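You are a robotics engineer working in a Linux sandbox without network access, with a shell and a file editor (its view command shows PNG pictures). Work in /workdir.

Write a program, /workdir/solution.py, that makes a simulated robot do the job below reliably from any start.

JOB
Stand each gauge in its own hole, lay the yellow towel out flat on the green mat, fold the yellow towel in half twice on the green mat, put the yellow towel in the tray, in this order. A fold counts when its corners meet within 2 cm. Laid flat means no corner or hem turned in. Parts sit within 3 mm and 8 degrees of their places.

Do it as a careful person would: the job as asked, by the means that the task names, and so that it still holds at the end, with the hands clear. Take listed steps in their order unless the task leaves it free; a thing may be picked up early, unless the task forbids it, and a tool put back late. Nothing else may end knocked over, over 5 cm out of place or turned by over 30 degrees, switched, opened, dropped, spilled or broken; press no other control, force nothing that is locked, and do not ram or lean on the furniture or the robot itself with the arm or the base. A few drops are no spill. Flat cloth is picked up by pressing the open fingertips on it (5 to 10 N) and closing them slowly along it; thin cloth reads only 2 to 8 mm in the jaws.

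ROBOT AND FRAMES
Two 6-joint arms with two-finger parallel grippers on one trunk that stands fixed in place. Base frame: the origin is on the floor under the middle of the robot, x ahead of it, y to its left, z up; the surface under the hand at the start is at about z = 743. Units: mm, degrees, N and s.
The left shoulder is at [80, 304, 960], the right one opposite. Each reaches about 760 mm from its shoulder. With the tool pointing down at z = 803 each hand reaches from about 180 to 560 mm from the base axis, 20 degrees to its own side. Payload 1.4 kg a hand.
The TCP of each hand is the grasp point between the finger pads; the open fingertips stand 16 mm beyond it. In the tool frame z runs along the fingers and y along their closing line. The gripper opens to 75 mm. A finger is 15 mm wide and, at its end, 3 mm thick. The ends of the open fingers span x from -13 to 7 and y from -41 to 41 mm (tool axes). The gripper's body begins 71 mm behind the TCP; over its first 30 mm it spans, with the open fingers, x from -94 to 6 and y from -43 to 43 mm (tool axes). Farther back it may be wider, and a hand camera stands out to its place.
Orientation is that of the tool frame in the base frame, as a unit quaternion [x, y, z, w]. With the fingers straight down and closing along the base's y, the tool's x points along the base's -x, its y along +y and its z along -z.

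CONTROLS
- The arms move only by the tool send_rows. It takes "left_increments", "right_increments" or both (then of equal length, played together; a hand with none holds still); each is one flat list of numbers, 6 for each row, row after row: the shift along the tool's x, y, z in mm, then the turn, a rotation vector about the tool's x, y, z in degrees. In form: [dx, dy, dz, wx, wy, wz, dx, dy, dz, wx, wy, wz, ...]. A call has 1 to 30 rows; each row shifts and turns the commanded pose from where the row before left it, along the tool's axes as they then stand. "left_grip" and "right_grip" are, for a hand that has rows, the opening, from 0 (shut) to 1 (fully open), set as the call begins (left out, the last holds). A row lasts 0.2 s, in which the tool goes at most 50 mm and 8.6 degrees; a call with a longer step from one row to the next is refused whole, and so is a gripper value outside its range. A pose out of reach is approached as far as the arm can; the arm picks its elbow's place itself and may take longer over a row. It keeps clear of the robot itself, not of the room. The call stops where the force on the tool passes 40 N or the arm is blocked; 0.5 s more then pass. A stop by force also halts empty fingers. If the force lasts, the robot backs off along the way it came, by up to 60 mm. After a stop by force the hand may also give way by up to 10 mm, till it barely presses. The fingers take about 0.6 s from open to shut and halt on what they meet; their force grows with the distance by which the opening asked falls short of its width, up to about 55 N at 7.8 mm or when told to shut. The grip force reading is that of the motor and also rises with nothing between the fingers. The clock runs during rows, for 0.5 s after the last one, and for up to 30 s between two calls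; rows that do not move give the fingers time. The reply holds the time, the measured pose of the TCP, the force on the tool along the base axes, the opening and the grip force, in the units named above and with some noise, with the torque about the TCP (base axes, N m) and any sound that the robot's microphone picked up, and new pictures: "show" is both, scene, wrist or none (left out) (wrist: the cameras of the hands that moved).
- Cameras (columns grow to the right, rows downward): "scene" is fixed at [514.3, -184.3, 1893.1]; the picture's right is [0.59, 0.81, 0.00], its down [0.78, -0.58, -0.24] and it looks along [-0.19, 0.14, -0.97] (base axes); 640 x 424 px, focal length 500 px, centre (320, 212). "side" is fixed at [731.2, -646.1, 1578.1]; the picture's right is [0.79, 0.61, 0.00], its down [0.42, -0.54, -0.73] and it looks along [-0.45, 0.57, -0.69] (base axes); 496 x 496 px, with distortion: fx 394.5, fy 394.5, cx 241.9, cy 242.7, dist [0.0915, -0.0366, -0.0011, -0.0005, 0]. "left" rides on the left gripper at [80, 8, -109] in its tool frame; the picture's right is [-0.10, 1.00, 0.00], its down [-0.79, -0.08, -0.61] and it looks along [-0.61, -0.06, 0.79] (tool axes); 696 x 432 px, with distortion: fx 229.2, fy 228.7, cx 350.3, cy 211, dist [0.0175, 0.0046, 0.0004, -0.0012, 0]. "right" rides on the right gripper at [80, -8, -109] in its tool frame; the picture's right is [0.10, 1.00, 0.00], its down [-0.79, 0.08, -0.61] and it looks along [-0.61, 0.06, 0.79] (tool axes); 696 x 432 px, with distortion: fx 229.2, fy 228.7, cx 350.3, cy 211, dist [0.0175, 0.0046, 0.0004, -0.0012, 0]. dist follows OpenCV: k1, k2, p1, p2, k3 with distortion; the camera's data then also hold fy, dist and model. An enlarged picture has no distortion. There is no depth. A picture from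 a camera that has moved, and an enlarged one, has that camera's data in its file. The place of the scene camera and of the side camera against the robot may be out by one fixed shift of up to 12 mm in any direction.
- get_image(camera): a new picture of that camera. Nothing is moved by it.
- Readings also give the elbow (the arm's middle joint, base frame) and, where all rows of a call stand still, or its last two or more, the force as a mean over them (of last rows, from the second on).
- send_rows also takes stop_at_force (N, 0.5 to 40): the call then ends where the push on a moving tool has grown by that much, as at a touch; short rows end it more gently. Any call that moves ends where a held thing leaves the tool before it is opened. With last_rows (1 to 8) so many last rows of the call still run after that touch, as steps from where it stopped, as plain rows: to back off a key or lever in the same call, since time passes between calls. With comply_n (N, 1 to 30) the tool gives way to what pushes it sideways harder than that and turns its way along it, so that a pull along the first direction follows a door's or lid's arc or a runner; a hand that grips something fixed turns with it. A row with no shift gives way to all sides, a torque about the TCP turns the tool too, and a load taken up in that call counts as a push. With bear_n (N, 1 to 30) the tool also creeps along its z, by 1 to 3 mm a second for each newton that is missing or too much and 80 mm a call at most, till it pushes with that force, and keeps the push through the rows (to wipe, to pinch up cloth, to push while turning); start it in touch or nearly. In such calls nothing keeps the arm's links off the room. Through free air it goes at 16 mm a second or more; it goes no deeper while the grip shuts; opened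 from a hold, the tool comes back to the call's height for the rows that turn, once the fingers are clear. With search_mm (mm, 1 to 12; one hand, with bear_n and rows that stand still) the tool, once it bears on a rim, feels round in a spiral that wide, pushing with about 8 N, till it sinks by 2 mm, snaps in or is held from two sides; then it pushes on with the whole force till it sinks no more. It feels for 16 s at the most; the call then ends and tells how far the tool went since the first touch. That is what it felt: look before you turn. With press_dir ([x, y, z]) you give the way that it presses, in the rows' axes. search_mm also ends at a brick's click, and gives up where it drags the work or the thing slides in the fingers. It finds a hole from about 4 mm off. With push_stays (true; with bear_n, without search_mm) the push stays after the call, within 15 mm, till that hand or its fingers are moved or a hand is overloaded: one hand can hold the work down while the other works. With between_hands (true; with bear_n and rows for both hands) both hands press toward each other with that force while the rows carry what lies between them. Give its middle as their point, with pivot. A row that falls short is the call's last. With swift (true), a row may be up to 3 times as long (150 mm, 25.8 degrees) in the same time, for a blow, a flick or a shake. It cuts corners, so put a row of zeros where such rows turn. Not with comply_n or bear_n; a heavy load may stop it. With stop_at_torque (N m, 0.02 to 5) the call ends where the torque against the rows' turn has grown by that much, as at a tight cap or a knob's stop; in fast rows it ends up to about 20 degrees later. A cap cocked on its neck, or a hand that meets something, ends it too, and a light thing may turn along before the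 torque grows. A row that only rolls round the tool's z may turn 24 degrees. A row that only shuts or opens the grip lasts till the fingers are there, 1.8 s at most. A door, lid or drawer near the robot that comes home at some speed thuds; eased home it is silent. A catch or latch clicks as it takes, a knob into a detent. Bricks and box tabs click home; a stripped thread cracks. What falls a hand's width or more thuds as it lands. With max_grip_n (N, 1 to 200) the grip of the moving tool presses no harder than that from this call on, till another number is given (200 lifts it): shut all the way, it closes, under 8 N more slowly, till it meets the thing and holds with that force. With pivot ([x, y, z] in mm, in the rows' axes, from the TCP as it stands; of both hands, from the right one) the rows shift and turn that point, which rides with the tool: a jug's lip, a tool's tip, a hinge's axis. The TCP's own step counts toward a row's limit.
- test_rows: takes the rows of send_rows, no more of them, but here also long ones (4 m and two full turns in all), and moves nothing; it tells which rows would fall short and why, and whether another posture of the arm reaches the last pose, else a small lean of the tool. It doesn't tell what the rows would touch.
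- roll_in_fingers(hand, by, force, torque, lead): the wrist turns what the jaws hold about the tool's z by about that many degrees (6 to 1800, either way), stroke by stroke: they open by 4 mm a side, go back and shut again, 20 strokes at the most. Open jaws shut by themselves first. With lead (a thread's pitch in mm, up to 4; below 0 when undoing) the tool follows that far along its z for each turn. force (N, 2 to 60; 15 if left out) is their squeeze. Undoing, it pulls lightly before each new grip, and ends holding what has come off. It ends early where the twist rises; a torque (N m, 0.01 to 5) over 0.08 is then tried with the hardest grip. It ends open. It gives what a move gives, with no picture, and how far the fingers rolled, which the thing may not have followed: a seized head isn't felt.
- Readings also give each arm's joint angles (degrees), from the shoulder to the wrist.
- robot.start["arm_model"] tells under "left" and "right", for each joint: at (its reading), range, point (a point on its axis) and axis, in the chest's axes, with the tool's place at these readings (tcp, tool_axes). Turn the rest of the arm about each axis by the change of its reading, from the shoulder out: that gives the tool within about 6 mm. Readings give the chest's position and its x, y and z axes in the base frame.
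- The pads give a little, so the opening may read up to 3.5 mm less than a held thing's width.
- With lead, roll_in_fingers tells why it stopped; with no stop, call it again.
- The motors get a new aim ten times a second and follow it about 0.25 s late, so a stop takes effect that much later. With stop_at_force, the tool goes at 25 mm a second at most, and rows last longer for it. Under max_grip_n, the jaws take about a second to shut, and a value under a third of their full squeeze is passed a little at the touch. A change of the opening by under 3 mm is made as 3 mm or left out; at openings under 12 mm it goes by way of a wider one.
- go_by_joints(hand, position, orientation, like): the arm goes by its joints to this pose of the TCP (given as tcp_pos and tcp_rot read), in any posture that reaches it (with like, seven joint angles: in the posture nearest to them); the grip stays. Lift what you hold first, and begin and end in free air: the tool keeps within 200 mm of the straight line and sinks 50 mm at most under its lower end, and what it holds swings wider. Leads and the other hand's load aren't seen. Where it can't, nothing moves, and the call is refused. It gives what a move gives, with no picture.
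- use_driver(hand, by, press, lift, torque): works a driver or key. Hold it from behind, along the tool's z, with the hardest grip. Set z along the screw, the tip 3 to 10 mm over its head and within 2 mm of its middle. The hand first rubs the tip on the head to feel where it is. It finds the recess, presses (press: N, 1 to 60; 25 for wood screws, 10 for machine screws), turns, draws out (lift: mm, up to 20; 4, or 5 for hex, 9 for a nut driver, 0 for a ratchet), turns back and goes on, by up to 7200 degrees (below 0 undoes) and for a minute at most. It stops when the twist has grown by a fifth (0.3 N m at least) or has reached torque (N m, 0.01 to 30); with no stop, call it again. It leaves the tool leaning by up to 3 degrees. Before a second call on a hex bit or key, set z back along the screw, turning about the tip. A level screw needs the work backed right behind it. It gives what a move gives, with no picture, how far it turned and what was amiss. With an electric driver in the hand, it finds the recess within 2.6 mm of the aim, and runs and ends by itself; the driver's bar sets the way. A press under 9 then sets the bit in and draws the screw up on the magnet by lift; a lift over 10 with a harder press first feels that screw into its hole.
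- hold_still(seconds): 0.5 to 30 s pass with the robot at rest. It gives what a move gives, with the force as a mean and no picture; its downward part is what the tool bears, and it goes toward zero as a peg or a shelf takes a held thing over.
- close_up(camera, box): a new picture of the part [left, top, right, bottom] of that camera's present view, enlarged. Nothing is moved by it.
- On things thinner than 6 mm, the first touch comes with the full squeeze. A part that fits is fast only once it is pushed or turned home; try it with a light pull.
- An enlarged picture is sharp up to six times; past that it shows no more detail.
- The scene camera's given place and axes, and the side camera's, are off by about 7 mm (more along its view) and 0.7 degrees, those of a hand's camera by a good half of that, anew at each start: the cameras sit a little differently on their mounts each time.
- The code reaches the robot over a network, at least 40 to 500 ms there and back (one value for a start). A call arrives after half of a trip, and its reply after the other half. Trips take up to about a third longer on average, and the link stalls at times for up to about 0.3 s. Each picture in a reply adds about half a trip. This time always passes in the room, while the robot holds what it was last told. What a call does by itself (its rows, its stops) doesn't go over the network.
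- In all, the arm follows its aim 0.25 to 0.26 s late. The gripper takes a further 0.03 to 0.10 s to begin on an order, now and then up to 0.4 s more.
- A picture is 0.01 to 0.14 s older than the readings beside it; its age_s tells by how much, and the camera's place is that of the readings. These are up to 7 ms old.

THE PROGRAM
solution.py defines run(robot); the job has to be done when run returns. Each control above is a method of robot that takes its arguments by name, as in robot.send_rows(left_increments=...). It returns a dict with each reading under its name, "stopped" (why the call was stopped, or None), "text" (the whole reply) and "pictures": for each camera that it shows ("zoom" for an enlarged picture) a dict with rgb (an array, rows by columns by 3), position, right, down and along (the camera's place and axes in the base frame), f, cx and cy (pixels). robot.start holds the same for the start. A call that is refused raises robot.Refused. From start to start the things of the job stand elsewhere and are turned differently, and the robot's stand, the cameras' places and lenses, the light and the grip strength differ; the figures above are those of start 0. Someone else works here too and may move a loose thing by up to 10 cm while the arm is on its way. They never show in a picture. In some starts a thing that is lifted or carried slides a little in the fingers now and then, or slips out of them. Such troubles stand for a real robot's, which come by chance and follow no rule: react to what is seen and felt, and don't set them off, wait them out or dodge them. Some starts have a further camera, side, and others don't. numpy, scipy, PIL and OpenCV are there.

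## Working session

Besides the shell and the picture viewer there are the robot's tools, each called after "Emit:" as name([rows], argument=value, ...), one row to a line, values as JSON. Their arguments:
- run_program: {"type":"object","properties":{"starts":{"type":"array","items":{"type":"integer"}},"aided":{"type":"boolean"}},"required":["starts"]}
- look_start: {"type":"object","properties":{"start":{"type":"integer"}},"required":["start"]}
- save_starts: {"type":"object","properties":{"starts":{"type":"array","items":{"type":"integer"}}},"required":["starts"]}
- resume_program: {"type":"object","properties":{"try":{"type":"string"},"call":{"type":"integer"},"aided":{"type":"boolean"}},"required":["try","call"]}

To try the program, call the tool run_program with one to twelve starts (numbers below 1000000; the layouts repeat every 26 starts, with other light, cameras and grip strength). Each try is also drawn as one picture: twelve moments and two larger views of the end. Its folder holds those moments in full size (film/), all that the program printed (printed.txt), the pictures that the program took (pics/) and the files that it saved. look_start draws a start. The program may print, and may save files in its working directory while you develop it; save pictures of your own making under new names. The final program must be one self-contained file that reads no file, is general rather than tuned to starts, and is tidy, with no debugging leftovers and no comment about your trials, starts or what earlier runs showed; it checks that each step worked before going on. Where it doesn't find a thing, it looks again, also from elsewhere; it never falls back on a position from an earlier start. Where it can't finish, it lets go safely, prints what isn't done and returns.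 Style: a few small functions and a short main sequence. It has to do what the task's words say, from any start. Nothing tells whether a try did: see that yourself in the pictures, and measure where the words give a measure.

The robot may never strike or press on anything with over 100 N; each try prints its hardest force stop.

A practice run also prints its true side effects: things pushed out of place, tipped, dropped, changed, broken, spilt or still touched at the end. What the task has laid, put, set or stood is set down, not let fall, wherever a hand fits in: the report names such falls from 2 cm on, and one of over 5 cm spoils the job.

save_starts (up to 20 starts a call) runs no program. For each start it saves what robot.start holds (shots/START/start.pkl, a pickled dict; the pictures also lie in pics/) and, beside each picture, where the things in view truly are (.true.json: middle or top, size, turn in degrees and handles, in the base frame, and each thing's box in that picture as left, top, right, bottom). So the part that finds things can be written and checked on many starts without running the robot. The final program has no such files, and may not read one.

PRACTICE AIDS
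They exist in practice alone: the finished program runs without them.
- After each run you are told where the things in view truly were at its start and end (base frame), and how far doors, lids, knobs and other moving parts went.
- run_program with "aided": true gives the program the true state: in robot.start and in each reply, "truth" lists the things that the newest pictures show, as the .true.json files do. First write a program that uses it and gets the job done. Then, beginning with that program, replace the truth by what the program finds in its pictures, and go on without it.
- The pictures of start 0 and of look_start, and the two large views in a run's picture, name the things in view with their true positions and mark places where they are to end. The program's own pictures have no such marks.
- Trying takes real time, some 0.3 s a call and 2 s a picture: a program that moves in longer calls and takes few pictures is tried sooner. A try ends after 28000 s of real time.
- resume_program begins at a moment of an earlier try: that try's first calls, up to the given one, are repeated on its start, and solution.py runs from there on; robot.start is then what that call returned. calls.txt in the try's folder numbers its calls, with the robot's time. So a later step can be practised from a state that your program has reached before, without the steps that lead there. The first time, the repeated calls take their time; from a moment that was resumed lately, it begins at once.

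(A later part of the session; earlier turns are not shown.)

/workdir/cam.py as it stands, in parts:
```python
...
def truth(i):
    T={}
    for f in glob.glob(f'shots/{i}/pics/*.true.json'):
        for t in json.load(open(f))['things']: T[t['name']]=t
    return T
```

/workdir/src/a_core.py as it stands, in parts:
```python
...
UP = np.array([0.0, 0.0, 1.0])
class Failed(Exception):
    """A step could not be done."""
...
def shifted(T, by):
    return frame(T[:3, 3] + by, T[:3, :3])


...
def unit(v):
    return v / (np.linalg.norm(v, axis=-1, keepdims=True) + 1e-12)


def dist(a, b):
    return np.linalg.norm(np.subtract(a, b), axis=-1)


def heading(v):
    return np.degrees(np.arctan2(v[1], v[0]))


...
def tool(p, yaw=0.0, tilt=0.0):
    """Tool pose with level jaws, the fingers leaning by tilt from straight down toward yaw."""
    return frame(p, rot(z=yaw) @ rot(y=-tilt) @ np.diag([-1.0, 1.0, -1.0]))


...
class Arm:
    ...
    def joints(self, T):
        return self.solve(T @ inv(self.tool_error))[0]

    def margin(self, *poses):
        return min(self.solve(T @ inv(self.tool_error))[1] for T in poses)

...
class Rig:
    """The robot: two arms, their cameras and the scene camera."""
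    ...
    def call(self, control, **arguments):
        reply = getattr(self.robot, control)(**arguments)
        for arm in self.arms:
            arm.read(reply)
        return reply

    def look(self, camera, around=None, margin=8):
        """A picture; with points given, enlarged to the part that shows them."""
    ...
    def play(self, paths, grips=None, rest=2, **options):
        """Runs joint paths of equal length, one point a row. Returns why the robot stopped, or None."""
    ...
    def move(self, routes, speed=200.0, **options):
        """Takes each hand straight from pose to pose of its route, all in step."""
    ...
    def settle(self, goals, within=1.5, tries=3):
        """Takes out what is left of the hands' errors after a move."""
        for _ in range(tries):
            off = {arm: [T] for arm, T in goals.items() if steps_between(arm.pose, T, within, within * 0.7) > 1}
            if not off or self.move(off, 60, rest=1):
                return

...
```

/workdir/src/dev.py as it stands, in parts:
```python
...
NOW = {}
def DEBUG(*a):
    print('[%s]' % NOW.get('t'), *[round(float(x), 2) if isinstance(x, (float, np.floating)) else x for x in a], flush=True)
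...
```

```bash
cd /workdir && ls && cat src/a_core.py
```

```text
__pycache__
build.sh
cal.pkl
cam.py
kin.py
mont.py
pics
runs
shots
solution.py
src
start0
t1.py
t2.py
t3.py
tab.py
v
import cv2
import numpy as np
from scipy import ndimage
from scipy.optimize import least_squares, linear_sum_assignment

TABLE_Z, MAT_Z, MAT_HALF = 740.0, 743.0, 260.0
UP = np.array([0.0, 0.0, 1.0])


class Failed(Exception):
    """A step could not be done."""


# ---------------------------------------------------------------- geometry

def rot(x=0.0, y=0.0, z=0.0):
    return cv2.Rodrigues(np.radians([x, y, z]).astype(float))[0]


def rotvec(R):
    """Rotation vector in degrees, exact for tiny turns too."""
    v = np.array([R[2, 1] - R[1, 2], R[0, 2] - R[2, 0], R[1, 0] - R[0, 1]]) / 2
    if np.trace(R) > 2.99:
        return np.degrees(v * (1 + v @ v / 6))
    return np.degrees(cv2.Rodrigues(R)[0].ravel())


def frame(p=(0, 0, 0), R=None):
    T = np.eye(4)
    T[:3, 3] = p
    T[:3, :3] = np.eye(3) if R is None else R
    return T


def twist(x):
    return frame(x[:3], rot(*x[3:6]))


def flat(x, y, yaw, z=0.0):
    return frame((x, y, z), rot(z=yaw))


def inv(T):
    return frame(-T[:3, :3].T @ T[:3, 3], T[:3, :3].T)


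def apply(T, points):
    return np.asarray(points, float) @ T[:3, :3].T + T[:3, 3]


def shifted(T, by):
    return frame(T[:3, 3] + by, T[:3, :3])


def blend(A, B, t):
    turn = rot(*(t * rotvec(A[:3, :3].T @ B[:3, :3])))
    return frame(A[:3, 3] + t * (B[:3, 3] - A[:3, 3]), A[:3, :3] @ turn)


def unit(v):
    return v / (np.linalg.norm(v, axis=-1, keepdims=True) + 1e-12)


def dist(a, b):
    return np.linalg.norm(np.subtract(a, b), axis=-1)


def heading(v):
    return np.degrees(np.arctan2(v[1], v[0]))


def toward(angle):
    return np.array([np.cos(np.radians(angle)), np.sin(np.radians(angle))])


def wrap(angle):
    return (angle + 180) % 360 - 180


def tool(p, yaw=0.0, tilt=0.0):
    """Tool pose with level jaws, the fingers leaning by tilt from straight down toward yaw."""
    return frame(p, rot(z=yaw) @ rot(y=-tilt) @ np.diag([-1.0, 1.0, -1.0]))


# ---------------------------------------------------------------- cameras

class View:
    """A picture with the pose of its camera."""

    def __init__(self, pic, correction=np.eye(4)):
        self.rgb = pic["rgb"]
        u, _, vt = np.linalg.svd(np.array([pic["right"], pic["down"], pic["along"]]).T)
        self.read = frame(pic["position"], u @ vt)
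        self.pose = self.read @ correction
        self.f = pic["f"]
        self.K = np.array([[self.f, 0, pic["cx"]], [0, pic.get("fy", self.f), pic["cy"]], [0, 0, 1.0]])
        self.dist = np.array(pic.get("dist", np.zeros(5)), float)

    @property
    def eye(self):
        return self.pose[:3, 3]

    def pixels(self, points, pose=None):
        p = apply(inv(self.pose if pose is None else pose), points)
        x, y = p[..., 0] / np.maximum(p[..., 2], 1), p[..., 1] / np.maximum(p[..., 2], 1)
        k1, k2, p1, p2, k3 = self.dist
        r = np.minimum(x * x + y * y, 6.0)
        g = 1 + r * (k1 + r * (k2 + r * k3))
        u, v = x * g + 2 * p1 * x * y + p2 * (r + 2 * x * x), y * g + p1 * (r + 2 * y * y) + 2 * p2 * x * y
        return np.stack([self.f * u + self.K[0, 2] - 0.5, self.K[1, 1] * v + self.K[1, 2] - 0.5], -1)

    def rays(self, pixels):
        """Unit rays in the camera's own axes."""
        n = cv2.undistortPoints(np.asarray(pixels, float).reshape(-1, 1, 2) + 0.5, self.K, self.dist).reshape(-1, 2)
        return unit(np.c_[n, np.ones(len(n))])

    def on_level(self, pixels, z):
        d = self.rays(pixels) @ self.pose[:3, :3].T
        return self.eye + d * ((z - self.eye[2]) / np.minimum(d[:, 2], -1e-3))[:, None]

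    def shows(self, pixels, margin=0):
        size = np.array(self.rgb.shape[1::-1])
        return ((pixels >= margin) & (pixels <= size - 1 - margin)).all(-1)

    def from_above(self, image, centre, half, z, step):
        """The image laid onto a level plane: columns along x, rows along y."""
        g = np.arange(-half, half, step)
        x, y = np.meshgrid(g + centre[0], g + centre[1])
        m = self.pixels(np.dstack([x, y, np.full_like(x, z)])).astype(np.float32)
        return cv2.remap(image, m[..., 0], m[..., 1], cv2.INTER_LINEAR)


def sample(image, pixels):
    return ndimage.map_coordinates(image, [pixels[..., 1], pixels[..., 0]], order=1, mode="nearest")


class Colours:
    """Masks of the things' colours in a picture."""

    def __init__(self, rgb, blur=0.8):
        r, g, b = cv2.GaussianBlur(rgb.astype(np.float32), (0, 0), blur).transpose(2, 0, 1)
        self.light = (r + g + b) / 3
        total = r + g + b + 15
        self.greenness, self.warmth = (g - (r + b) / 2) / total, (r - b) / total
        self.redness, self.yellowness = (r - g) / total, (g - b) / total
        self.green = (self.greenness > 0.04) & (self.redness < -0.04)
        self.red = (self.redness > 0.22) & (self.yellowness < 0.08)
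        self.yellow = (self.yellowness > 0.17) & (self.redness > 0)
        self.oak = (self.warmth > 0.06) & (self.yellowness > 0.015) & (self.redness > 0) & ~self.red & ~self.yellow


def blobs(mask, least):
    """The connected parts of a mask, the largest first."""
    _, labels, stats, _ = cv2.connectedComponentsWithStats(mask.astype(np.uint8))
    order = 1 + np.argsort(-stats[1:, cv2.CC_STAT_AREA])
    return [labels == i for i in order if stats[i, cv2.CC_STAT_AREA] >= least]


def outline(mask):
    contours, _ = cv2.findContours(mask.astype(np.uint8), cv2.RETR_EXTERNAL, cv2.CHAIN_APPROX_NONE)
    return max(contours, key=cv2.contourArea)[:, 0].astype(float)


def find_edges(field, pixels, normals, reach):
    """Where the field falls most steeply along each normal: the pixels, and by how much it falls."""
    s = np.arange(-reach - 1, reach + 1.01, 0.25)
    values = sample(field, pixels[:, None] + s[:, None] * normals[:, None])
    fall = values[:, :-8] - values[:, 8:]
    near = np.abs(np.arange(fall.shape[1]) - fall.argmax(1)[:, None]) < 7
    weight = np.clip(fall - 0.6 * fall.max(1, keepdims=True), 0, None) * near
    return pixels + normals * (weight @ s[4:-4] / (weight.sum(1) + 1e-9))[:, None], fall.max(1)


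# ---------------------------------------------------------------- arms

SHOULDER_OUT, UPPER_ARM, FOREARM, WRIST_DROP, ELBOW_STRAIGHT = 20.0, 264.0, 252.3, 74.0, 13.76
WRIST_IN_TOOL = np.array([-44.0, 0.0, -166.3])
JOINT_LOW = np.array([-140.0, -80.0, 20.0, -86.0, -86.0, -116.0])
JOINT_HIGH = np.array([140.0, 115.0, 170.0, 86.0, 86.0, 116.0])


class Arm:
    """Kinematics of one arm, and what is known of its errors."""

    def __init__(self, name, start):
        self.name = name
        points = np.add(start["arm_model"][name]["point"], start["chest position"])
        self.base = np.r_[points[0, :2], points[1, 2]]
        self.camera_error, self.tool_error = np.eye(4), np.eye(4)
        self.slack = np.zeros(6)
        self.read(start)
        self.mount = inv(self.reading) @ View(start["pictures"][name]).read

    def read(self, reply):
        x, y, z, w = unit(np.array(reply[self.name + "_tcp_rot"]))
        axis = np.array([x, y, z])
        turn = rot(*(unit(axis) * 2 * np.degrees(np.arctan2(np.linalg.norm(axis), w))))
        self.reading = frame(reply[self.name + "_tcp_pos"], turn)
        self.q = self.solve(self.reading)[0]
        self.width = reply[self.name + "_width"]

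    @property
    def pose(self):
        return self.reading @ self.tool_error

    @property
    def at(self):
        return self.pose[:3, 3]

    def forward(self, q):
        a, b, c = np.radians([q[1], q[1] + q[2] - ELBOW_STRAIGHT, q[1] + q[2] + q[3] - 180])
        out = SHOULDER_OUT + UPPER_ARM * np.sin(a) + FOREARM * np.sin(b) - WRIST_DROP * np.sin(c)
        up = UPPER_ARM * np.cos(a) + FOREARM * np.cos(b) - WRIST_DROP * np.cos(c)
        R = rot(z=q[0]) @ rot(y=np.degrees(c)) @ rot(x=q[4]) @ rot(z=q[5]) @ np.diag([-1.0, 1.0, -1.0])
        return frame(self.base + np.r_[out * toward(q[0]), up] - R @ WRIST_IN_TOOL, R)

    def solve(self, T):
        """Joint angles for a pose as the motors read it, and the degrees left to the nearest limit."""
        wrist = apply(T, WRIST_IN_TOOL) - self.base
        M = rot(z=-heading(wrist)) @ T[:3, :3] @ np.diag([-1.0, 1.0, -1.0])
        pitch = np.arctan2(M[0, 2], M[2, 2])
        out = np.hypot(*wrist[:2]) - SHOULDER_OUT + WRIST_DROP * np.sin(pitch)
        up = wrist[2] + WRIST_DROP * np.cos(pitch)
        cosine = (out ** 2 + up ** 2 - UPPER_ARM ** 2 - FOREARM ** 2) / (2 * UPPER_ARM * FOREARM)
        bend = np.arccos(np.clip(cosine, -1, 1))
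        lift = np.arctan2(out, up) - np.arctan2(FOREARM * np.sin(bend), UPPER_ARM + FOREARM * np.cos(bend))
        q = np.degrees([0, lift, bend, pitch - lift - bend, -np.arcsin(np.clip(M[1, 2], -1, 1)),
                        np.arctan2(M[1, 0], M[1, 1])])
        q += [heading(wrist), 0, ELBOW_STRAIGHT, 180 - ELBOW_STRAIGHT, 0, 0]
        return q, min((q - JOINT_LOW).min(), (JOINT_HIGH - q).min()) - 100 * max(cosine - 1, 0)

    def joints(self, T):
        return self.solve(T @ inv(self.tool_error))[0]

    def margin(self, *poses):
        return min(self.solve(T @ inv(self.tool_error))[1] for T in poses)

    def bearing(self, p):
        return heading(np.subtract(p[:2], self.base[:2]))

    def dead_band(self, q):
        """Degrees by which each joint trails its aim."""
        out = dist(apply(self.forward(q), WRIST_IN_TOOL)[:2], self.base[:2]) / 500
        return np.array([0.33, 0.45 + 1.3 * out, 0.8 + 0.45 * out, 1.3, 0.9, 0.75])

    def aims(self, path):
        """Joint aims that make the joints follow the path in spite of their friction."""
        aims, slack, last = [], self.slack, self.q
        for q in [self.q] + list(path):
            slack = np.clip(slack + (q - last) / 0.12, -1, 1)
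            aims.append(q + slack * self.dead_band(q))
            last = q
        return np.array(aims), slack


def steps_between(A, B, mm, degrees):
    return max(dist(A[:3, 3], B[:3, 3]) / mm, np.linalg.norm(rotvec(A[:3, :3].T @ B[:3, :3])) / degrees)


def row(A, B):
    step = inv(A) @ B
    return [float(v) for v in np.r_[step[:3, 3], rotvec(step[:3, :3])]]


class Rig:
    """The robot: two arms, their cameras and the scene camera."""

    def __init__(self, robot):
        self.robot = robot
        self.left, self.right = self.arms = [Arm(name, robot.start) for name in ("left", "right")]
        self.errors = {"scene": np.eye(4), "side": np.eye(4)}
        self.plain = {name: View(pic) for name, pic in robot.start["pictures"].items()}
        self.mat = None

    def call(self, control, **arguments):
        reply = getattr(self.robot, control)(**arguments)
        for arm in self.arms:
            arm.read(reply)
        return reply

    def look(self, camera, around=None, margin=8):
        """A picture; with points given, enlarged to the part that shows them."""
        arm = {a.name: a for a in self.arms}.get(camera)
        error = arm.camera_error if arm else self.errors[camera]
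        if around is not None:
            plain = self.plain[camera]
            pixels = plain.pixels(around, (arm.reading @ arm.mount if arm else plain.read) @ error)
            size = np.array(plain.rgb.shape[1::-1])
            middle = np.clip((pixels.min(0) + pixels.max(0)) / 2, 0, size)
            half = np.maximum((pixels.max(0) - pixels.min(0)) / 2 + margin, size / 12)
            box = np.r_[np.maximum(middle - half, 0), np.minimum(middle + half, size)]
            reply = self.robot.close_up(camera=camera, box=[int(v) for v in box])
            return View(reply["pictures"]["zoom"], error)
        return View(self.robot.get_image(camera=camera)["pictures"][camera], error)

    def play(self, paths, grips=None, rest=2, **options):
        """Runs joint paths of equal length, one point a row. Returns why the robot stopped, or None."""
        aims = {arm: arm.aims(path) for arm, path in paths.items()}
        rows = {arm: [] for arm in paths}
        for k in range(len(next(iter(paths.values())))):
            ends = {arm: (arm.forward(q[k]), arm.forward(q[k + 1])) for arm, (q, _) in aims.items()}
            n = 1 + int(max(steps_between(A, B, 49, 8.4) for A, B in ends.values()))
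            for arm, (A, B) in ends.items():
                rows[arm] += [row(blend(A, B, i / n), blend(A, B, (i + 1) / n)) for i in range(n)]
        for arm in paths:
            rows[arm] += [[0.0] * 6] * rest
            arm.slack = aims[arm][1]
        for arm, width in (grips or {}).items():
            options[arm.name + "_grip"] = float(np.clip(width / 75, 0, 1))
        for k in range(0, len(next(iter(rows.values()))), 30):
            part = {arm.name + "_increments": sum(r[k:k + 30], []) for arm, r in rows.items()}
            stopped = self.call("send_rows", **part, **options)["stopped"]
            if stopped:
                for arm in paths:
                    arm.slack = np.zeros(6)
                return stopped
        return None

    def move(self, routes, speed=200.0, **options):
        """Takes each hand straight from pose to pose of its route, all in step."""
        paths, last = {arm: [] for arm in routes}, {arm: arm.pose for arm in routes}
        for k in range(len(next(iter(routes.values())))):
            n = 1 + int(max(steps_between(last[arm], r[k], speed / 5, speed / 28) for arm, r in routes.items()))
            for arm, route in routes.items():
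                paths[arm] += [arm.joints(blend(last[arm], route[k], (i + 1) / n)) for i in range(n)]
                last[arm] = route[k]
        return self.play(paths, **options)

    def settle(self, goals, within=1.5, tries=3):
        """Takes out what is left of the hands' errors after a move."""
        for _ in range(tries):
            off = {arm: [T] for arm, T in goals.items() if steps_between(arm.pose, T, within, within * 0.7) > 1}
            if not off or self.move(off, 60, rest=1):
                return

    def grip(self, widths, rows=4, **options):
        still = {arm.name + "_increments": [0.0] * 6 * rows for arm in widths}
        grips = {arm.name + "_grip": float(np.clip(w / 75, 0, 1)) for arm, w in widths.items()}
        return self.call("send_rows", **still, **grips, **options)
```

```bash
cd /workdir && cat src/b_calib.py src/dev.py src/x1.py build.sh mont.py cam.py
```

```text
# ---------------------------------------------------------------- calibration

FINGERTIP = np.array([5.0, 39.0, 15.0])


def mat_border(view):
    """Rays to the points where the mat's green meets the bare table."""
    c = Colours(view.rgb)
    parts = blobs(c.green, 400)
    if not parts:
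        return np.zeros((0, 3))
    green = np.any(parts, axis=0)
    smooth = cv2.GaussianBlur(green.astype(np.float32), (0, 0), 2.5)
    points = np.argwhere(green & ~ndimage.binary_erosion(green))[::3, ::-1].astype(float)
    normals = -unit(np.stack([sample(g, points) for g in np.gradient(smooth)[::-1]], -1))
    points, _ = find_edges(c.greenness, points, normals, 2)
    beyond = points + 5 * normals
    bare = (sample(c.light, beyond) > 0.9 * sample(c.light, points - 5 * normals)) & (sample(c.warmth, beyond) < 0.04)
    return view.rays(points[bare & view.shows(beyond, 3)])


def border_errors(rays, camera, mat):
    """By what angle, in thousandths, each ray passes the edge of the mat nearest to it."""
    T = inv(flat(*mat)) @ camera
    eye, rays = T[:3, 3], rays @ T[:3, :3].T
    hits = eye + rays * ((MAT_Z - eye[2]) / np.minimum(rays[:, 2], -1e-3))[:, None]
    out = np.eye(3)[np.abs(hits[:, :2]).argmax(1)] * np.sign(hits)
    edge = out * MAT_HALF + np.where(out @ eye > MAT_HALF, TABLE_Z, MAT_Z)[:, None] * UP
    return 1000 * (unit(np.cross(edge - eye, np.cross(UP, out))) * rays).sum(1)


def robust_fit(errors, x, scales):
    for scale in scales:
        x = least_squares(errors, x, loss="cauchy", f_scale=scale, max_nfev=15).x
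    return x


def rough_mat(view):
    parts = blobs(Colours(view.rgb).green, 300)
    if not parts:
        raise Failed("the green mat is not in view")
    points = np.vstack([view.on_level(outline(part), MAT_Z)[:, :2] for part in parts])
    points = points[dist(points, np.median(points, axis=0)) < 3 * MAT_HALF]
    (x, y), _, angle = cv2.minAreaRect(points.astype(np.float32))
    return np.array([x, y, (angle + 45) % 90 - 45])


def fingertip_pixels(view, guess):
    """The topmost points of the two open fingers."""
    c = Colours(view.rgb)
    dark = (c.light < 95) & (c.greenness < 0.02) & (c.warmth < 0.05)
    size = view.f / 150
    found = []
    for u, v in guess:
        seed = int(v + 14 * size), int(u + np.sign(u - guess[:, 0].mean()) * 3 * size)
        labels, _ = ndimage.label(ndimage.binary_opening(dark, iterations=2))
        window = np.zeros_like(dark)
        window[:, max(int(u - 12 * size), 0):int(u + 12 * size)] = True
        points = np.argwhere((labels == labels[seed]) & window & dark)[:, ::-1]
        if not labels[seed] or not len(points):
            return None
        top = points[:, 1].min()
        found.append([points[points[:, 1] < top + size, 0].mean(), top])
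    return np.array(found)


def calibrate_fingers(rig, arm):
    """Finds how the camera truly sits on the hand, from where it sees the fingertips over the mat."""
    tips = FINGERTIP * [[1, 1, 1], [1, -1, 1]]
    held = arm.reading @ arm.mount @ arm.camera_error @ inv(arm.mount)
    view = rig.look(arm.name, apply(held, tips), margin=25)
    seen = fingertip_pixels(view, view.pixels(tips, arm.mount))
    if seen is None:
        return None

    def errors(x):
        return np.r_[(view.pixels(tips, arm.mount @ twist(x)) - seen).ravel(), x[:3] / 3, x[3:] / 0.3]

    fit = least_squares(errors, np.zeros(6))
    return arm.mount @ twist(fit.x) if fit.cost < 12 else None


def calibrate_hands(rig):
    """Finds the mat, and the true poses of the hands against their readings, from views of its edges."""
    mat = rough_mat(rig.plain["scene"])
    views, mounts = [], {}
    stations = ((300, 230, 1000, 10, -5), (400, 210, 960, -35, 15), (340, 200, 990, -85, -10), (290, 170, 940, -20, 0))
    for x, y, z, yaw, tilt in stations:
        poses = {arm: tool((x, mat[1] + side * y, z), side * yaw, tilt) for arm, side in zip(rig.arms, (1, -1))}
        rig.move({arm: [T] for arm, T in poses.items()}, 240, rest=3, grips=dict.fromkeys(rig.arms, 75))
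        for k, arm in enumerate(rig.arms):
            view = rig.look(arm.name)
            views.append((k, view.read, mat_border(view)))
            if mounts.get(arm) is None and yaw < -30:
                mounts[arm] = calibrate_fingers(rig, arm)

    def camera_error(arm, x):
        return inv(arm.mount) @ twist(x) @ arm.mount

    def errors(x):
        each = [border_errors(rays, read @ camera_error(rig.arms[k], x[6 * k:]), x[12:]) for k, read, rays in views]
        return np.r_[np.concatenate(each), x[:12] / 10]

    x = robust_fit(errors, np.r_[np.zeros(12), mat], (100, 25, 6))
    if np.median(np.abs(errors(x))) > 8:
        raise Failed("the hand cameras do not agree on the mat")
    rig.mat = x[12:]
    for k, arm in enumerate(rig.arms):
        arm.camera_error = camera_error(arm, x[6 * k:])
        arm.tool_error = arm.mount @ arm.camera_error @ inv(arm.mount if mounts[arm] is None else mounts[arm])
    DEBUG('calib', np.round(x, 1), np.median(np.abs(errors(x))), [None if m is None else np.round((inv(a.mount) @ m)[:3, 3], 1) for a, m in mounts.items()])


def calibrate_fixed(rig, camera):
    view = rig.look(camera)
    rays = mat_border(view)

    def errors(x):
        return np.r_[border_errors(rays, view.read @ twist(x), rig.mat), x[:3] / 4, x[3:] / 0.3]

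    x = robust_fit(errors, np.zeros(6), (40, 10, 2))
    rig.errors[camera] = twist(x)
    DEBUG(camera, np.round(x, 1), np.median(np.abs(errors(x))), len(rays))


import pickle, time
np.set_printoptions(precision=1, suppress=True, linewidth=200)
LOG = []
NOW = {}
def DEBUG(*a):
    print('[%s]' % NOW.get('t'), *[round(float(x), 2) if isinstance(x, (float, np.floating)) else x for x in a], flush=True)
class Spy:
    def __init__(s, robot):
        s.r = robot; s.start = robot.start; s.Refused = robot.Refused; s.n = 0; s.t0 = time.time()
        NOW['truth'] = {t['name']: t for t in robot.start.get('truth') or []}
    def __getattr__(s, name):
        def f(**k):
            r = getattr(s.r, name)(**k); s.n += 1
            if 'time' in r: NOW['reply'] = r
            NOW['t'] = '%d %.0fs' % (s.n, NOW.get('reply', {}).get('time', 0))
            NOW['truth'].update({t['name']: t for t in r.get('truth') or []})
            if r.get('stopped'): DEBUG('STOPPED', r['stopped'])
            for key in r:
                if 'sound' in key or 'heard' in key or 'short' in key: DEBUG('NOTE', key, r[key])
            return r
        return f
def KEEP(tag, *things):
    LOG.append((tag, NOW.get('t'), things, dict(NOW.get('truth', {}))))
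def DUMP():
    def plain(o):
        if isinstance(o, View):
            d = dict(o.__dict__); d['rgb'] = cv2.imencode('.jpg', o.rgb, [cv2.IMWRITE_JPEG_QUALITY, 97, cv2.IMWRITE_JPEG_SAMPLING_FACTOR, cv2.IMWRITE_JPEG_SAMPLING_FACTOR_444])[1]; d['_view'] = 1; return d
        if isinstance(o, (tuple, list)): return [plain(x) for x in o]
        return o
    pickle.dump(plain(LOG), open('log.pkl', 'wb'))
def LOAD(run):
    def back(o):
        if isinstance(o, dict) and '_view' in o:
            v = View.__new__(View); v.__dict__.update(o); v.rgb = cv2.imdecode(o['rgb'], 1); return v
        if isinstance(o, list): return [back(x) for x in o]
        return o
    return back(pickle.load(open(run + '/log.pkl', 'rb')))
def run(robot):
    spy = Spy(robot)
    try: main(spy)
    finally:
        DUMP(); print('real', round(time.time() - spy.t0), 'cpu', round(time.process_time()))


def main(robot):
    rig = Rig(robot)
    calibrate_hands(rig)
    T = NOW['truth']
    DEBUG('mat err', rig.mat - np.r_[T['green mat']['top'][:2], 0])
    L, R = rig.arms
    for a in rig.arms:
        held = a.reading @ a.mount @ a.camera_error @ inv(a.mount)
        KEEP('tips', a.name, a.mount, rig.look(a.name, apply(held, FINGERTIP * [[1, 1, 1], [1, -1, 1]]), margin=25))
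    rig.move({L: [tool((200, 520, 1000), 50, 0)], R: [tool((200, -520, 1000), -50, 0)]}, 240)
    calibrate_fixed(rig, 'scene')
    KEEP('scene', rig.look('scene'))
    if 'side' in rig.plain: calibrate_fixed(rig, 'side')
    sq = lambda c, h, z: np.array([[c[0] + i * h, c[1] + j * h, z] for i in (-1, 1) for j in (-1, 1)])
    KEEP('scenezoom', rig.look('scene', sq((450, rig.mat[1] + 420), 240, 770)))
    for P in (tool((270, rig.mat[1] + 420, 1040), 0, -5), tool((430, rig.mat[1] + 420, 980), 0, 5)):
        rig.move({L: [P]}); DEBUG('err', L.at - P[:3, 3], rotvec(L.pose[:3, :3] @ P[:3, :3].T))
        rig.settle({L: P}); DEBUG('err', L.at - P[:3, 3], rotvec(L.pose[:3, :3] @ P[:3, :3].T))
        v = rig.look('left'); KEEP('survey', v)
        for n, t in T.items():
            if 'gauge' in n and v.shows(v.pixels(np.array(t['centre'])), 20):
                KEEP('gauge', n, rig.look('left', np.array([t['centre']])))
    KEEP('block', rig.look('left', sq(T['oak block']['centre'], 80, 770)))
#!/bin/bash
cd /workdir/src; cat "$@" > ../solution.py; python3 -m py_compile ../solution.py
import cv2, numpy as np, sys
def mont(ims, cols, w=None, labels=None):
    if w is None: w=ims[0].shape[1]
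    out=[]
    for i,im in enumerate(ims):
        h=int(round(im.shape[0]*w/im.shape[1]))
        a=cv2.resize(im,(w,h),interpolation=cv2.INTER_AREA if w<im.shape[1] else cv2.INTER_CUBIC)
        if labels: cv2.putText(a,str(labels[i]),(4,18),0,0.55,(0,0,255),2)
        out.append(a)
    H=max(a.shape[0] for a in out)
    out=[np.pad(a,((0,H-a.shape[0]),(0,0),(0,0))) for a in out]
    while len(out)%cols: out.append(np.zeros_like(out[0]))
    return np.vstack([np.hstack(out[i:i+cols]) for i in range(0,len(out),cols)])
if __name__=='__main__':
    out,cols,w=sys.argv[1],int(sys.argv[2]),int(sys.argv[3])
    fs=sys.argv[4:]
    cv2.imwrite(out,mont([cv2.imread(f) for f in fs],cols,w,[f.split('/')[-1][:-4] for f in fs]))
import numpy as np, cv2, json, glob, pickle
def loadpic(f):
    d=json.load(open(f[:-4]+'.json')); d={k:(np.array(v) if isinstance(v,list) else v) for k,v in d.items()}
    d['rgb']=cv2.imread(f)[:,:,::-1].copy(); return d
def KR(c):
    K=np.array([[c['f'],0,c['cx']],[0,c.get('fy',c['f']),c['cy']],[0,0,1.]])
    return K,np.array([c['right'],c['down'],c['along']]),np.array(c.get('dist',np.zeros(5)),float)
def proj(c,P):
    K,R,D=KR(c); P=np.asarray(P,float); X=(P.reshape(-1,3)-c['position'])@R.T
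    x=X[:,0]/X[:,2];y=X[:,1]/X[:,2];r=x*x+y*y;g=1+D[0]*r+D[1]*r*r+D[4]*r**3
    u=x*g+2*D[2]*x*y+D[3]*(r+2*x*x);v=y*g+D[2]*(r+2*y*y)+2*D[3]*x*y
    return np.stack([K[0,0]*u+K[0,2],K[1,1]*v+K[1,2]],-1).reshape(P.shape[:-1]+(2,))
def back(c,uv,z):
    K,R,D=KR(c);uv=np.asarray(uv,float)
    n=cv2.undistortPoints(uv.reshape(-1,1,2),K,D).reshape(-1,2)
    d=np.c_[n,np.ones(len(n))]@R
    return (c['position']+d*((z-c['position'][2])/d[:,2])[:,None]).reshape(uv.shape[:-1]+(3,))
def ortho(c,ctr,half,z,s=2,yaw=0):
    g=np.arange(-half,half,1/s);a=np.radians(yaw)
    U,V=np.meshgrid(g,-g)
    P=np.stack([ctr[0]+U*np.cos(a)-V*np.sin(a),ctr[1]+U*np.sin(a)+V*np.cos(a),U*0+z],-1)
    m=proj(c,P).astype(np.float32)
    return cv2.remap(c['rgb'],m[...,0],m[...,1],cv2.INTER_CUBIC)
def truth(i):
    T={}
    for f in glob.glob(f'shots/{i}/pics/*.true.json'):
        for t in json.load(open(f))['things']: T[t['name']]=t
    return T
```

```bash
cd /workdir && python3 mont.py v/a.png 2 800 start0/pics/000_scene.png start0/pics/000_side.png start0/pics/000_right.png start0/pics/000_left.png && python3 -c "
from cam import *
T=truth(0)
for k,v in T.items(): print(k,v)
"
```

```text
oak block {'name': 'oak block', 'centre': [548.0, 361.0, 755.0], 'size': [160.0, 106.0, 30.0], 'yaw': 20.0, 'tilt': 0, 'foot_top_z': [740.0, 770.0], 'box': [317, 181, 401, 261]}
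sixteen millimetre gauge {'name': 'sixteen millimetre gauge', 'centre': [419.0, 350.0, 771.0], 'size': [16.0, 16.0, 62.0], 'yaw': -100.0, 'tilt': 0, 'foot_top_z': [740.0, 802.0], 'box': [346, 159, 357, 188]}
twenty millimetre gauge {'name': 'twenty millimetre gauge', 'centre': [217.0, 445.0, 771.0], 'size': [20.0, 20.0, 62.0], 'yaw': -179.0, 'tilt': 0, 'foot_top_z': [740.0, 802.0], 'box': [419, -11, 442, -3]}
twenty-four millimetre gauge {'name': 'twenty-four millimetre gauge', 'centre': [217.0, 301.0, 771.0], 'size': [24.0, 24.0, 62.0], 'yaw': 148.0, 'tilt': 0, 'foot_top_z': [740.0, 802.0], 'box': [271, -11, 305, 13]}
twenty-eight millimetre gauge {'name': 'twenty-eight millimetre gauge', 'centre': [251.0, 512.0, 771.0], 'size': [28.0, 28.0, 62.0], 'yaw': 42.0, 'tilt': 0, 'foot_top_z': [740.0, 802.0], 'box': [472, 1, 524, 38]}
thirty-two millimetre gauge {'name': 'thirty-two millimetre gauge', 'centre': [412.0, 299.0, 771.0], 'size': [32.0, 32.0, 62.0], 'yaw': -82.0, 'tilt': 0, 'foot_top_z': [740.0, 802.0], 'box': [309, 153, 330, 185]}
thirty-six millimetre gauge {'name': 'thirty-six millimetre gauge', 'centre': [451.0, 498.0, 771.0], 'size': [36.0, 36.0, 62.0], 'yaw': 126.0, 'tilt': 0, 'foot_top_z': [740.0, 802.0], 'box': [430, 166, 457, 200]}
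forty millimetre gauge {'name': 'forty millimetre gauge', 'centre': [282.0, 368.0, 771.0], 'size': [40.0, 40.0, 62.0], 'yaw': -151.0, 'tilt': 0, 'foot_top_z': [740.0, 802.0], 'box': [341, 44, 375, 87]}
yellow towel {'name': 'yellow towel', 'centre': [333.0, -134.0, 763.0], 'corners': [[260.0, -10.0, 744.0], [240.0, -131.0, 770.0], [352.0, -234.0, 749.0], [456.0, -123.0, 758.0]], 'top_z': 801.0, 'own_corners': [[322.0, -191.0, 744.0], [372.0, -224.0, 790.0], [435.0, -115.0, 744.0], [260.0, -10.0, 744.0]], 'lies_open': 0.29, 'box': [-29, 49, 110, 201]}
green mat {'name': 'green mat', 'top': [455.0, 0.0, 743.0], 'size': [520.0, 520.0], 'yaw': -90.0}
tray {'name': 'tray', 'top': [370.0, -385.0, 744.0], 'size': [204.0, 264.0], 'yaw': -90.0}
```

View /workdir/v/a.png

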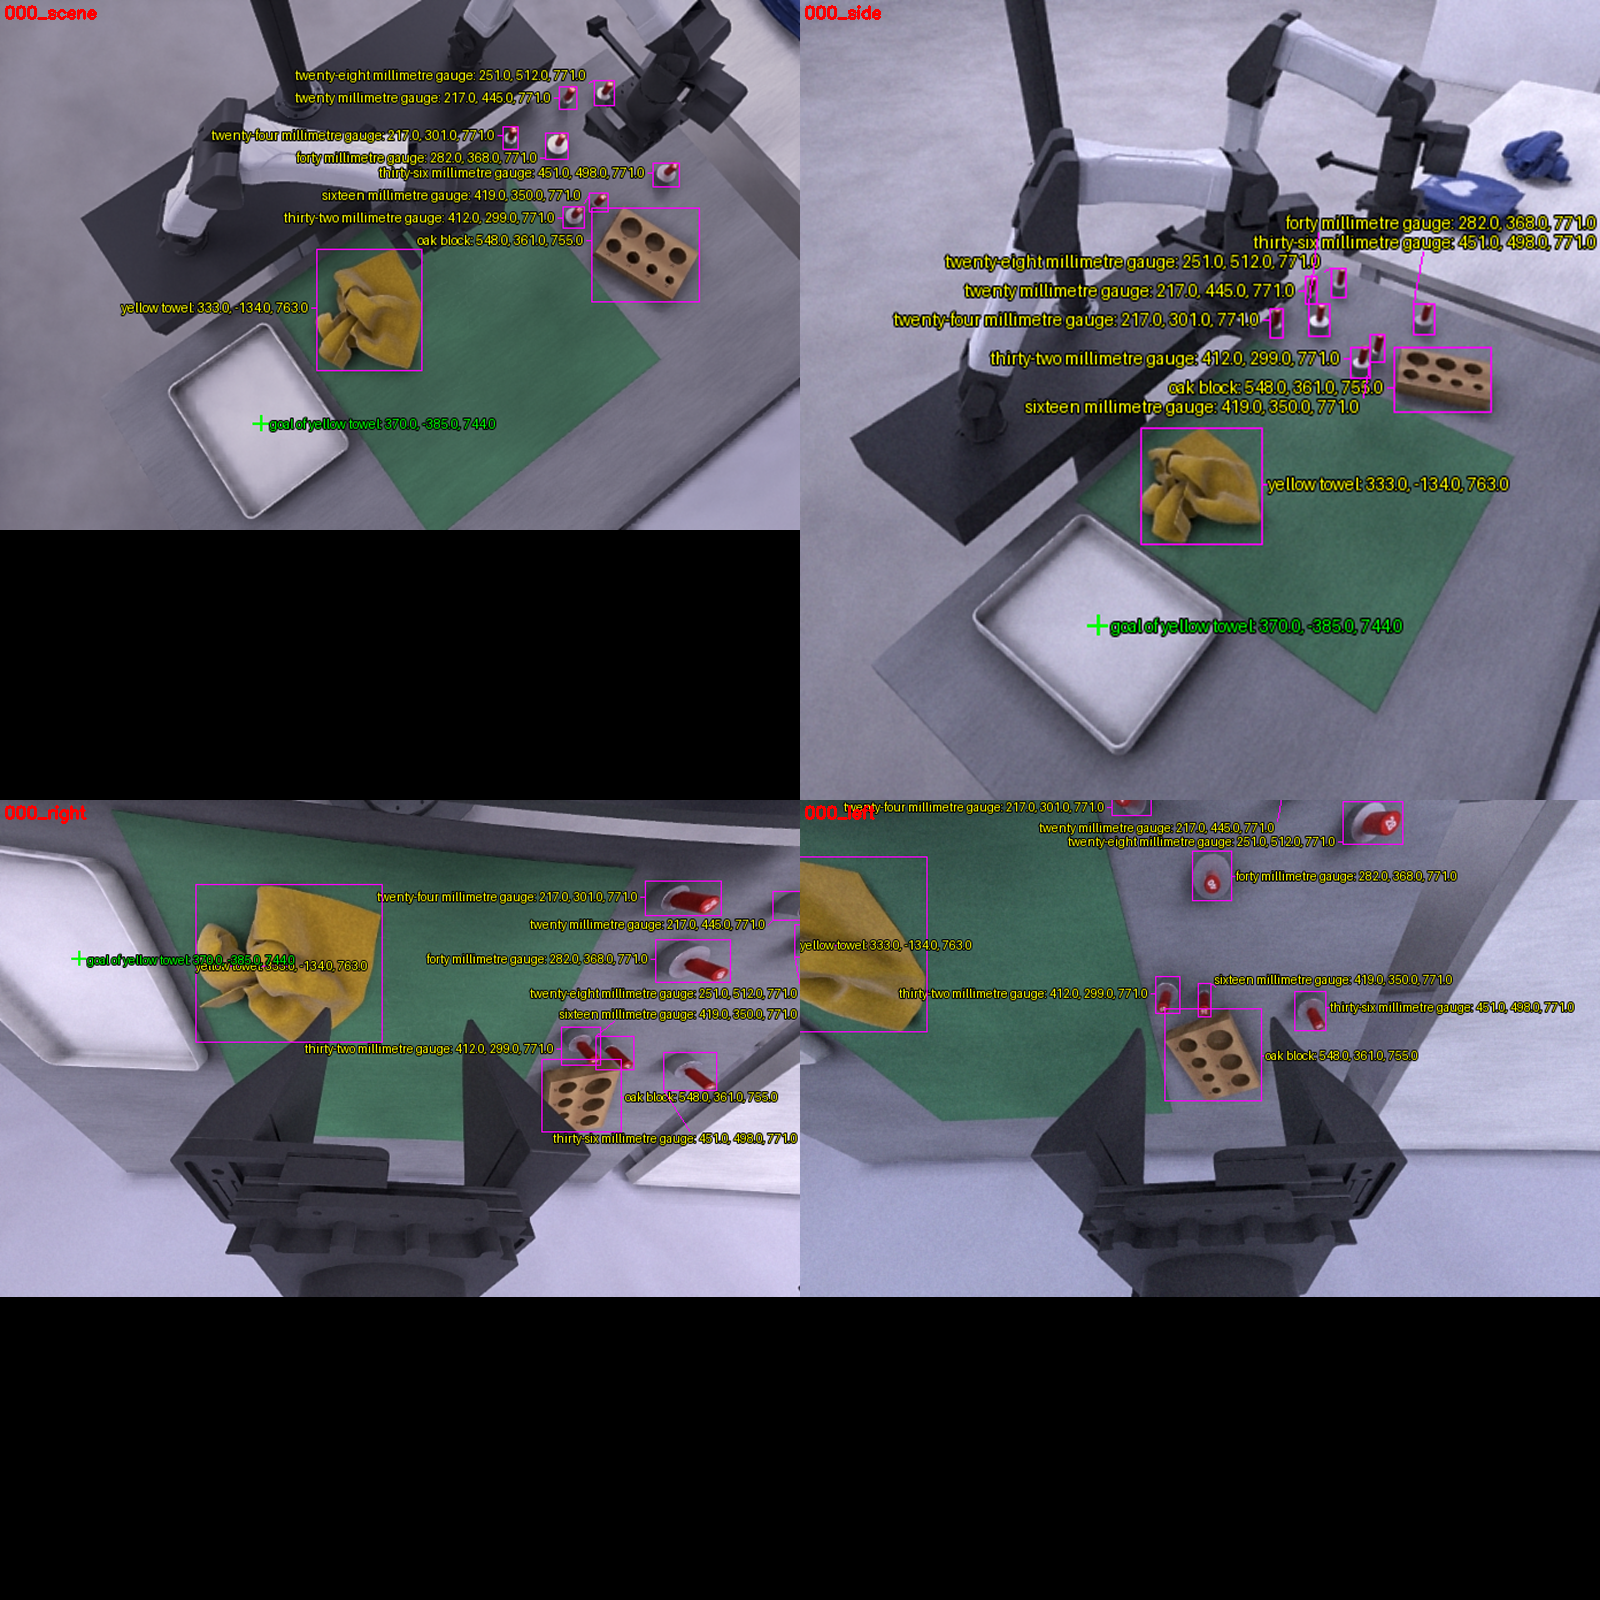

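```bash
cd /workdir && cat > src/x2.py <<'EOF'


def towel(rig):
    rig.look('scene')
    t = NOW['truth']['yellow towel']
    return np.array(t['own_corners']), t


def swing(rig, goals, deg=8.0, **k):
    n = 1 + int(max(np.abs(a.joints(T) - a.q).max() for a, T in goals.items()) / deg)
    return rig.play({a: [a.q + (a.joints(T) - a.q) * (i + 1) / n for i in range(n)] for a, T in goals.items()}, **k)


def best_tool(arm, p, yaws, tilts=(0, 5, 10, 15, 20, 25, 30, 35, 40, 50, 60, 70, 80)):
    for tilt in tilts:
        c = [(arm.margin(tool(p, y, tilt), tool(p + UP * 40, y, tilt)), y) for y in yaws]
        m, y = max(c)
        if m > 4: return tool(p, y, tilt), y, tilt
    raise Failed('reach')


def main(robot):
    import os
    k = int(os.getcwd().split('start')[-1])
    rig = Rig(robot); L, R = rig.arms
    C, t = towel(rig)
    DEBUG(t['own_corners'], t['lies_open'])
    ctr = np.array(t['centre'])
    i = max(range(4), key=lambda i: dist(C[i, :2], ctr[:2]) - 5 * abs(C[i, 2] - 744))
    d = unit(ctr[:2] - C[i, :2])
    p = np.r_[C[i, :2] + 30 * d, 743 + 16 + 20]
    a = heading(d)
    yaws = [a, a + 180] if k % 2 == 0 else [a + 90, a - 90]
    T, yaw, tilt = best_tool(R, p, yaws)
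    DEBUG('corner', i, yaw, tilt)
    swing(rig, {R: shifted(T, UP * 80)}, grips={R: 40})
    rig.move({R: [T]}, 100); rig.settle({R: T})
    rig.look('right')
    r = rig.call('send_rows', right_increments=[0.0] * 6 * 12, bear_n=6)
    DEBUG('pressed', R.at, r['right_wrist_force'])
    if k % 3 == 0:
        r = rig.call('send_rows', right_increments=[0.0] * 6 * 8, bear_n=6, right_grip=0.0)
    elif k % 3 == 1:
        r = rig.call('send_rows', right_increments=[0.0] * 6 * 8, bear_n=6, right_grip=0.0, max_grip_n=40)
    else:
        for w in (32, 24, 16, 0):
            r = rig.call('send_rows', right_increments=[0.0] * 6 * 2, bear_n=6, right_grip=w / 75)
    DEBUG('shut', R.at, r['right_wrist_force'], R.width, r['right_grasp_force'])
    rig.look('right')
    R.slack = np.zeros(6)
    rig.move({R: [shifted(R.pose, UP * 80)]}, 100)
    DEBUG('up', R.at, R.width); rig.look('right')
    swing(rig, {R: tool((420, -80, 1200), 35, 70), L: tool((300, 330, 960), -70, 50)}, 5, rest=8)
    C, t = towel(rig)
    DEBUG('hung', R.at, R.width, C - R.at, t['lies_open'])
    rig.look('left'); rig.look('right'); rig.look('side')
EOF
./build.sh a_core.py dev.py x2.py
```

```text
(no output)
```

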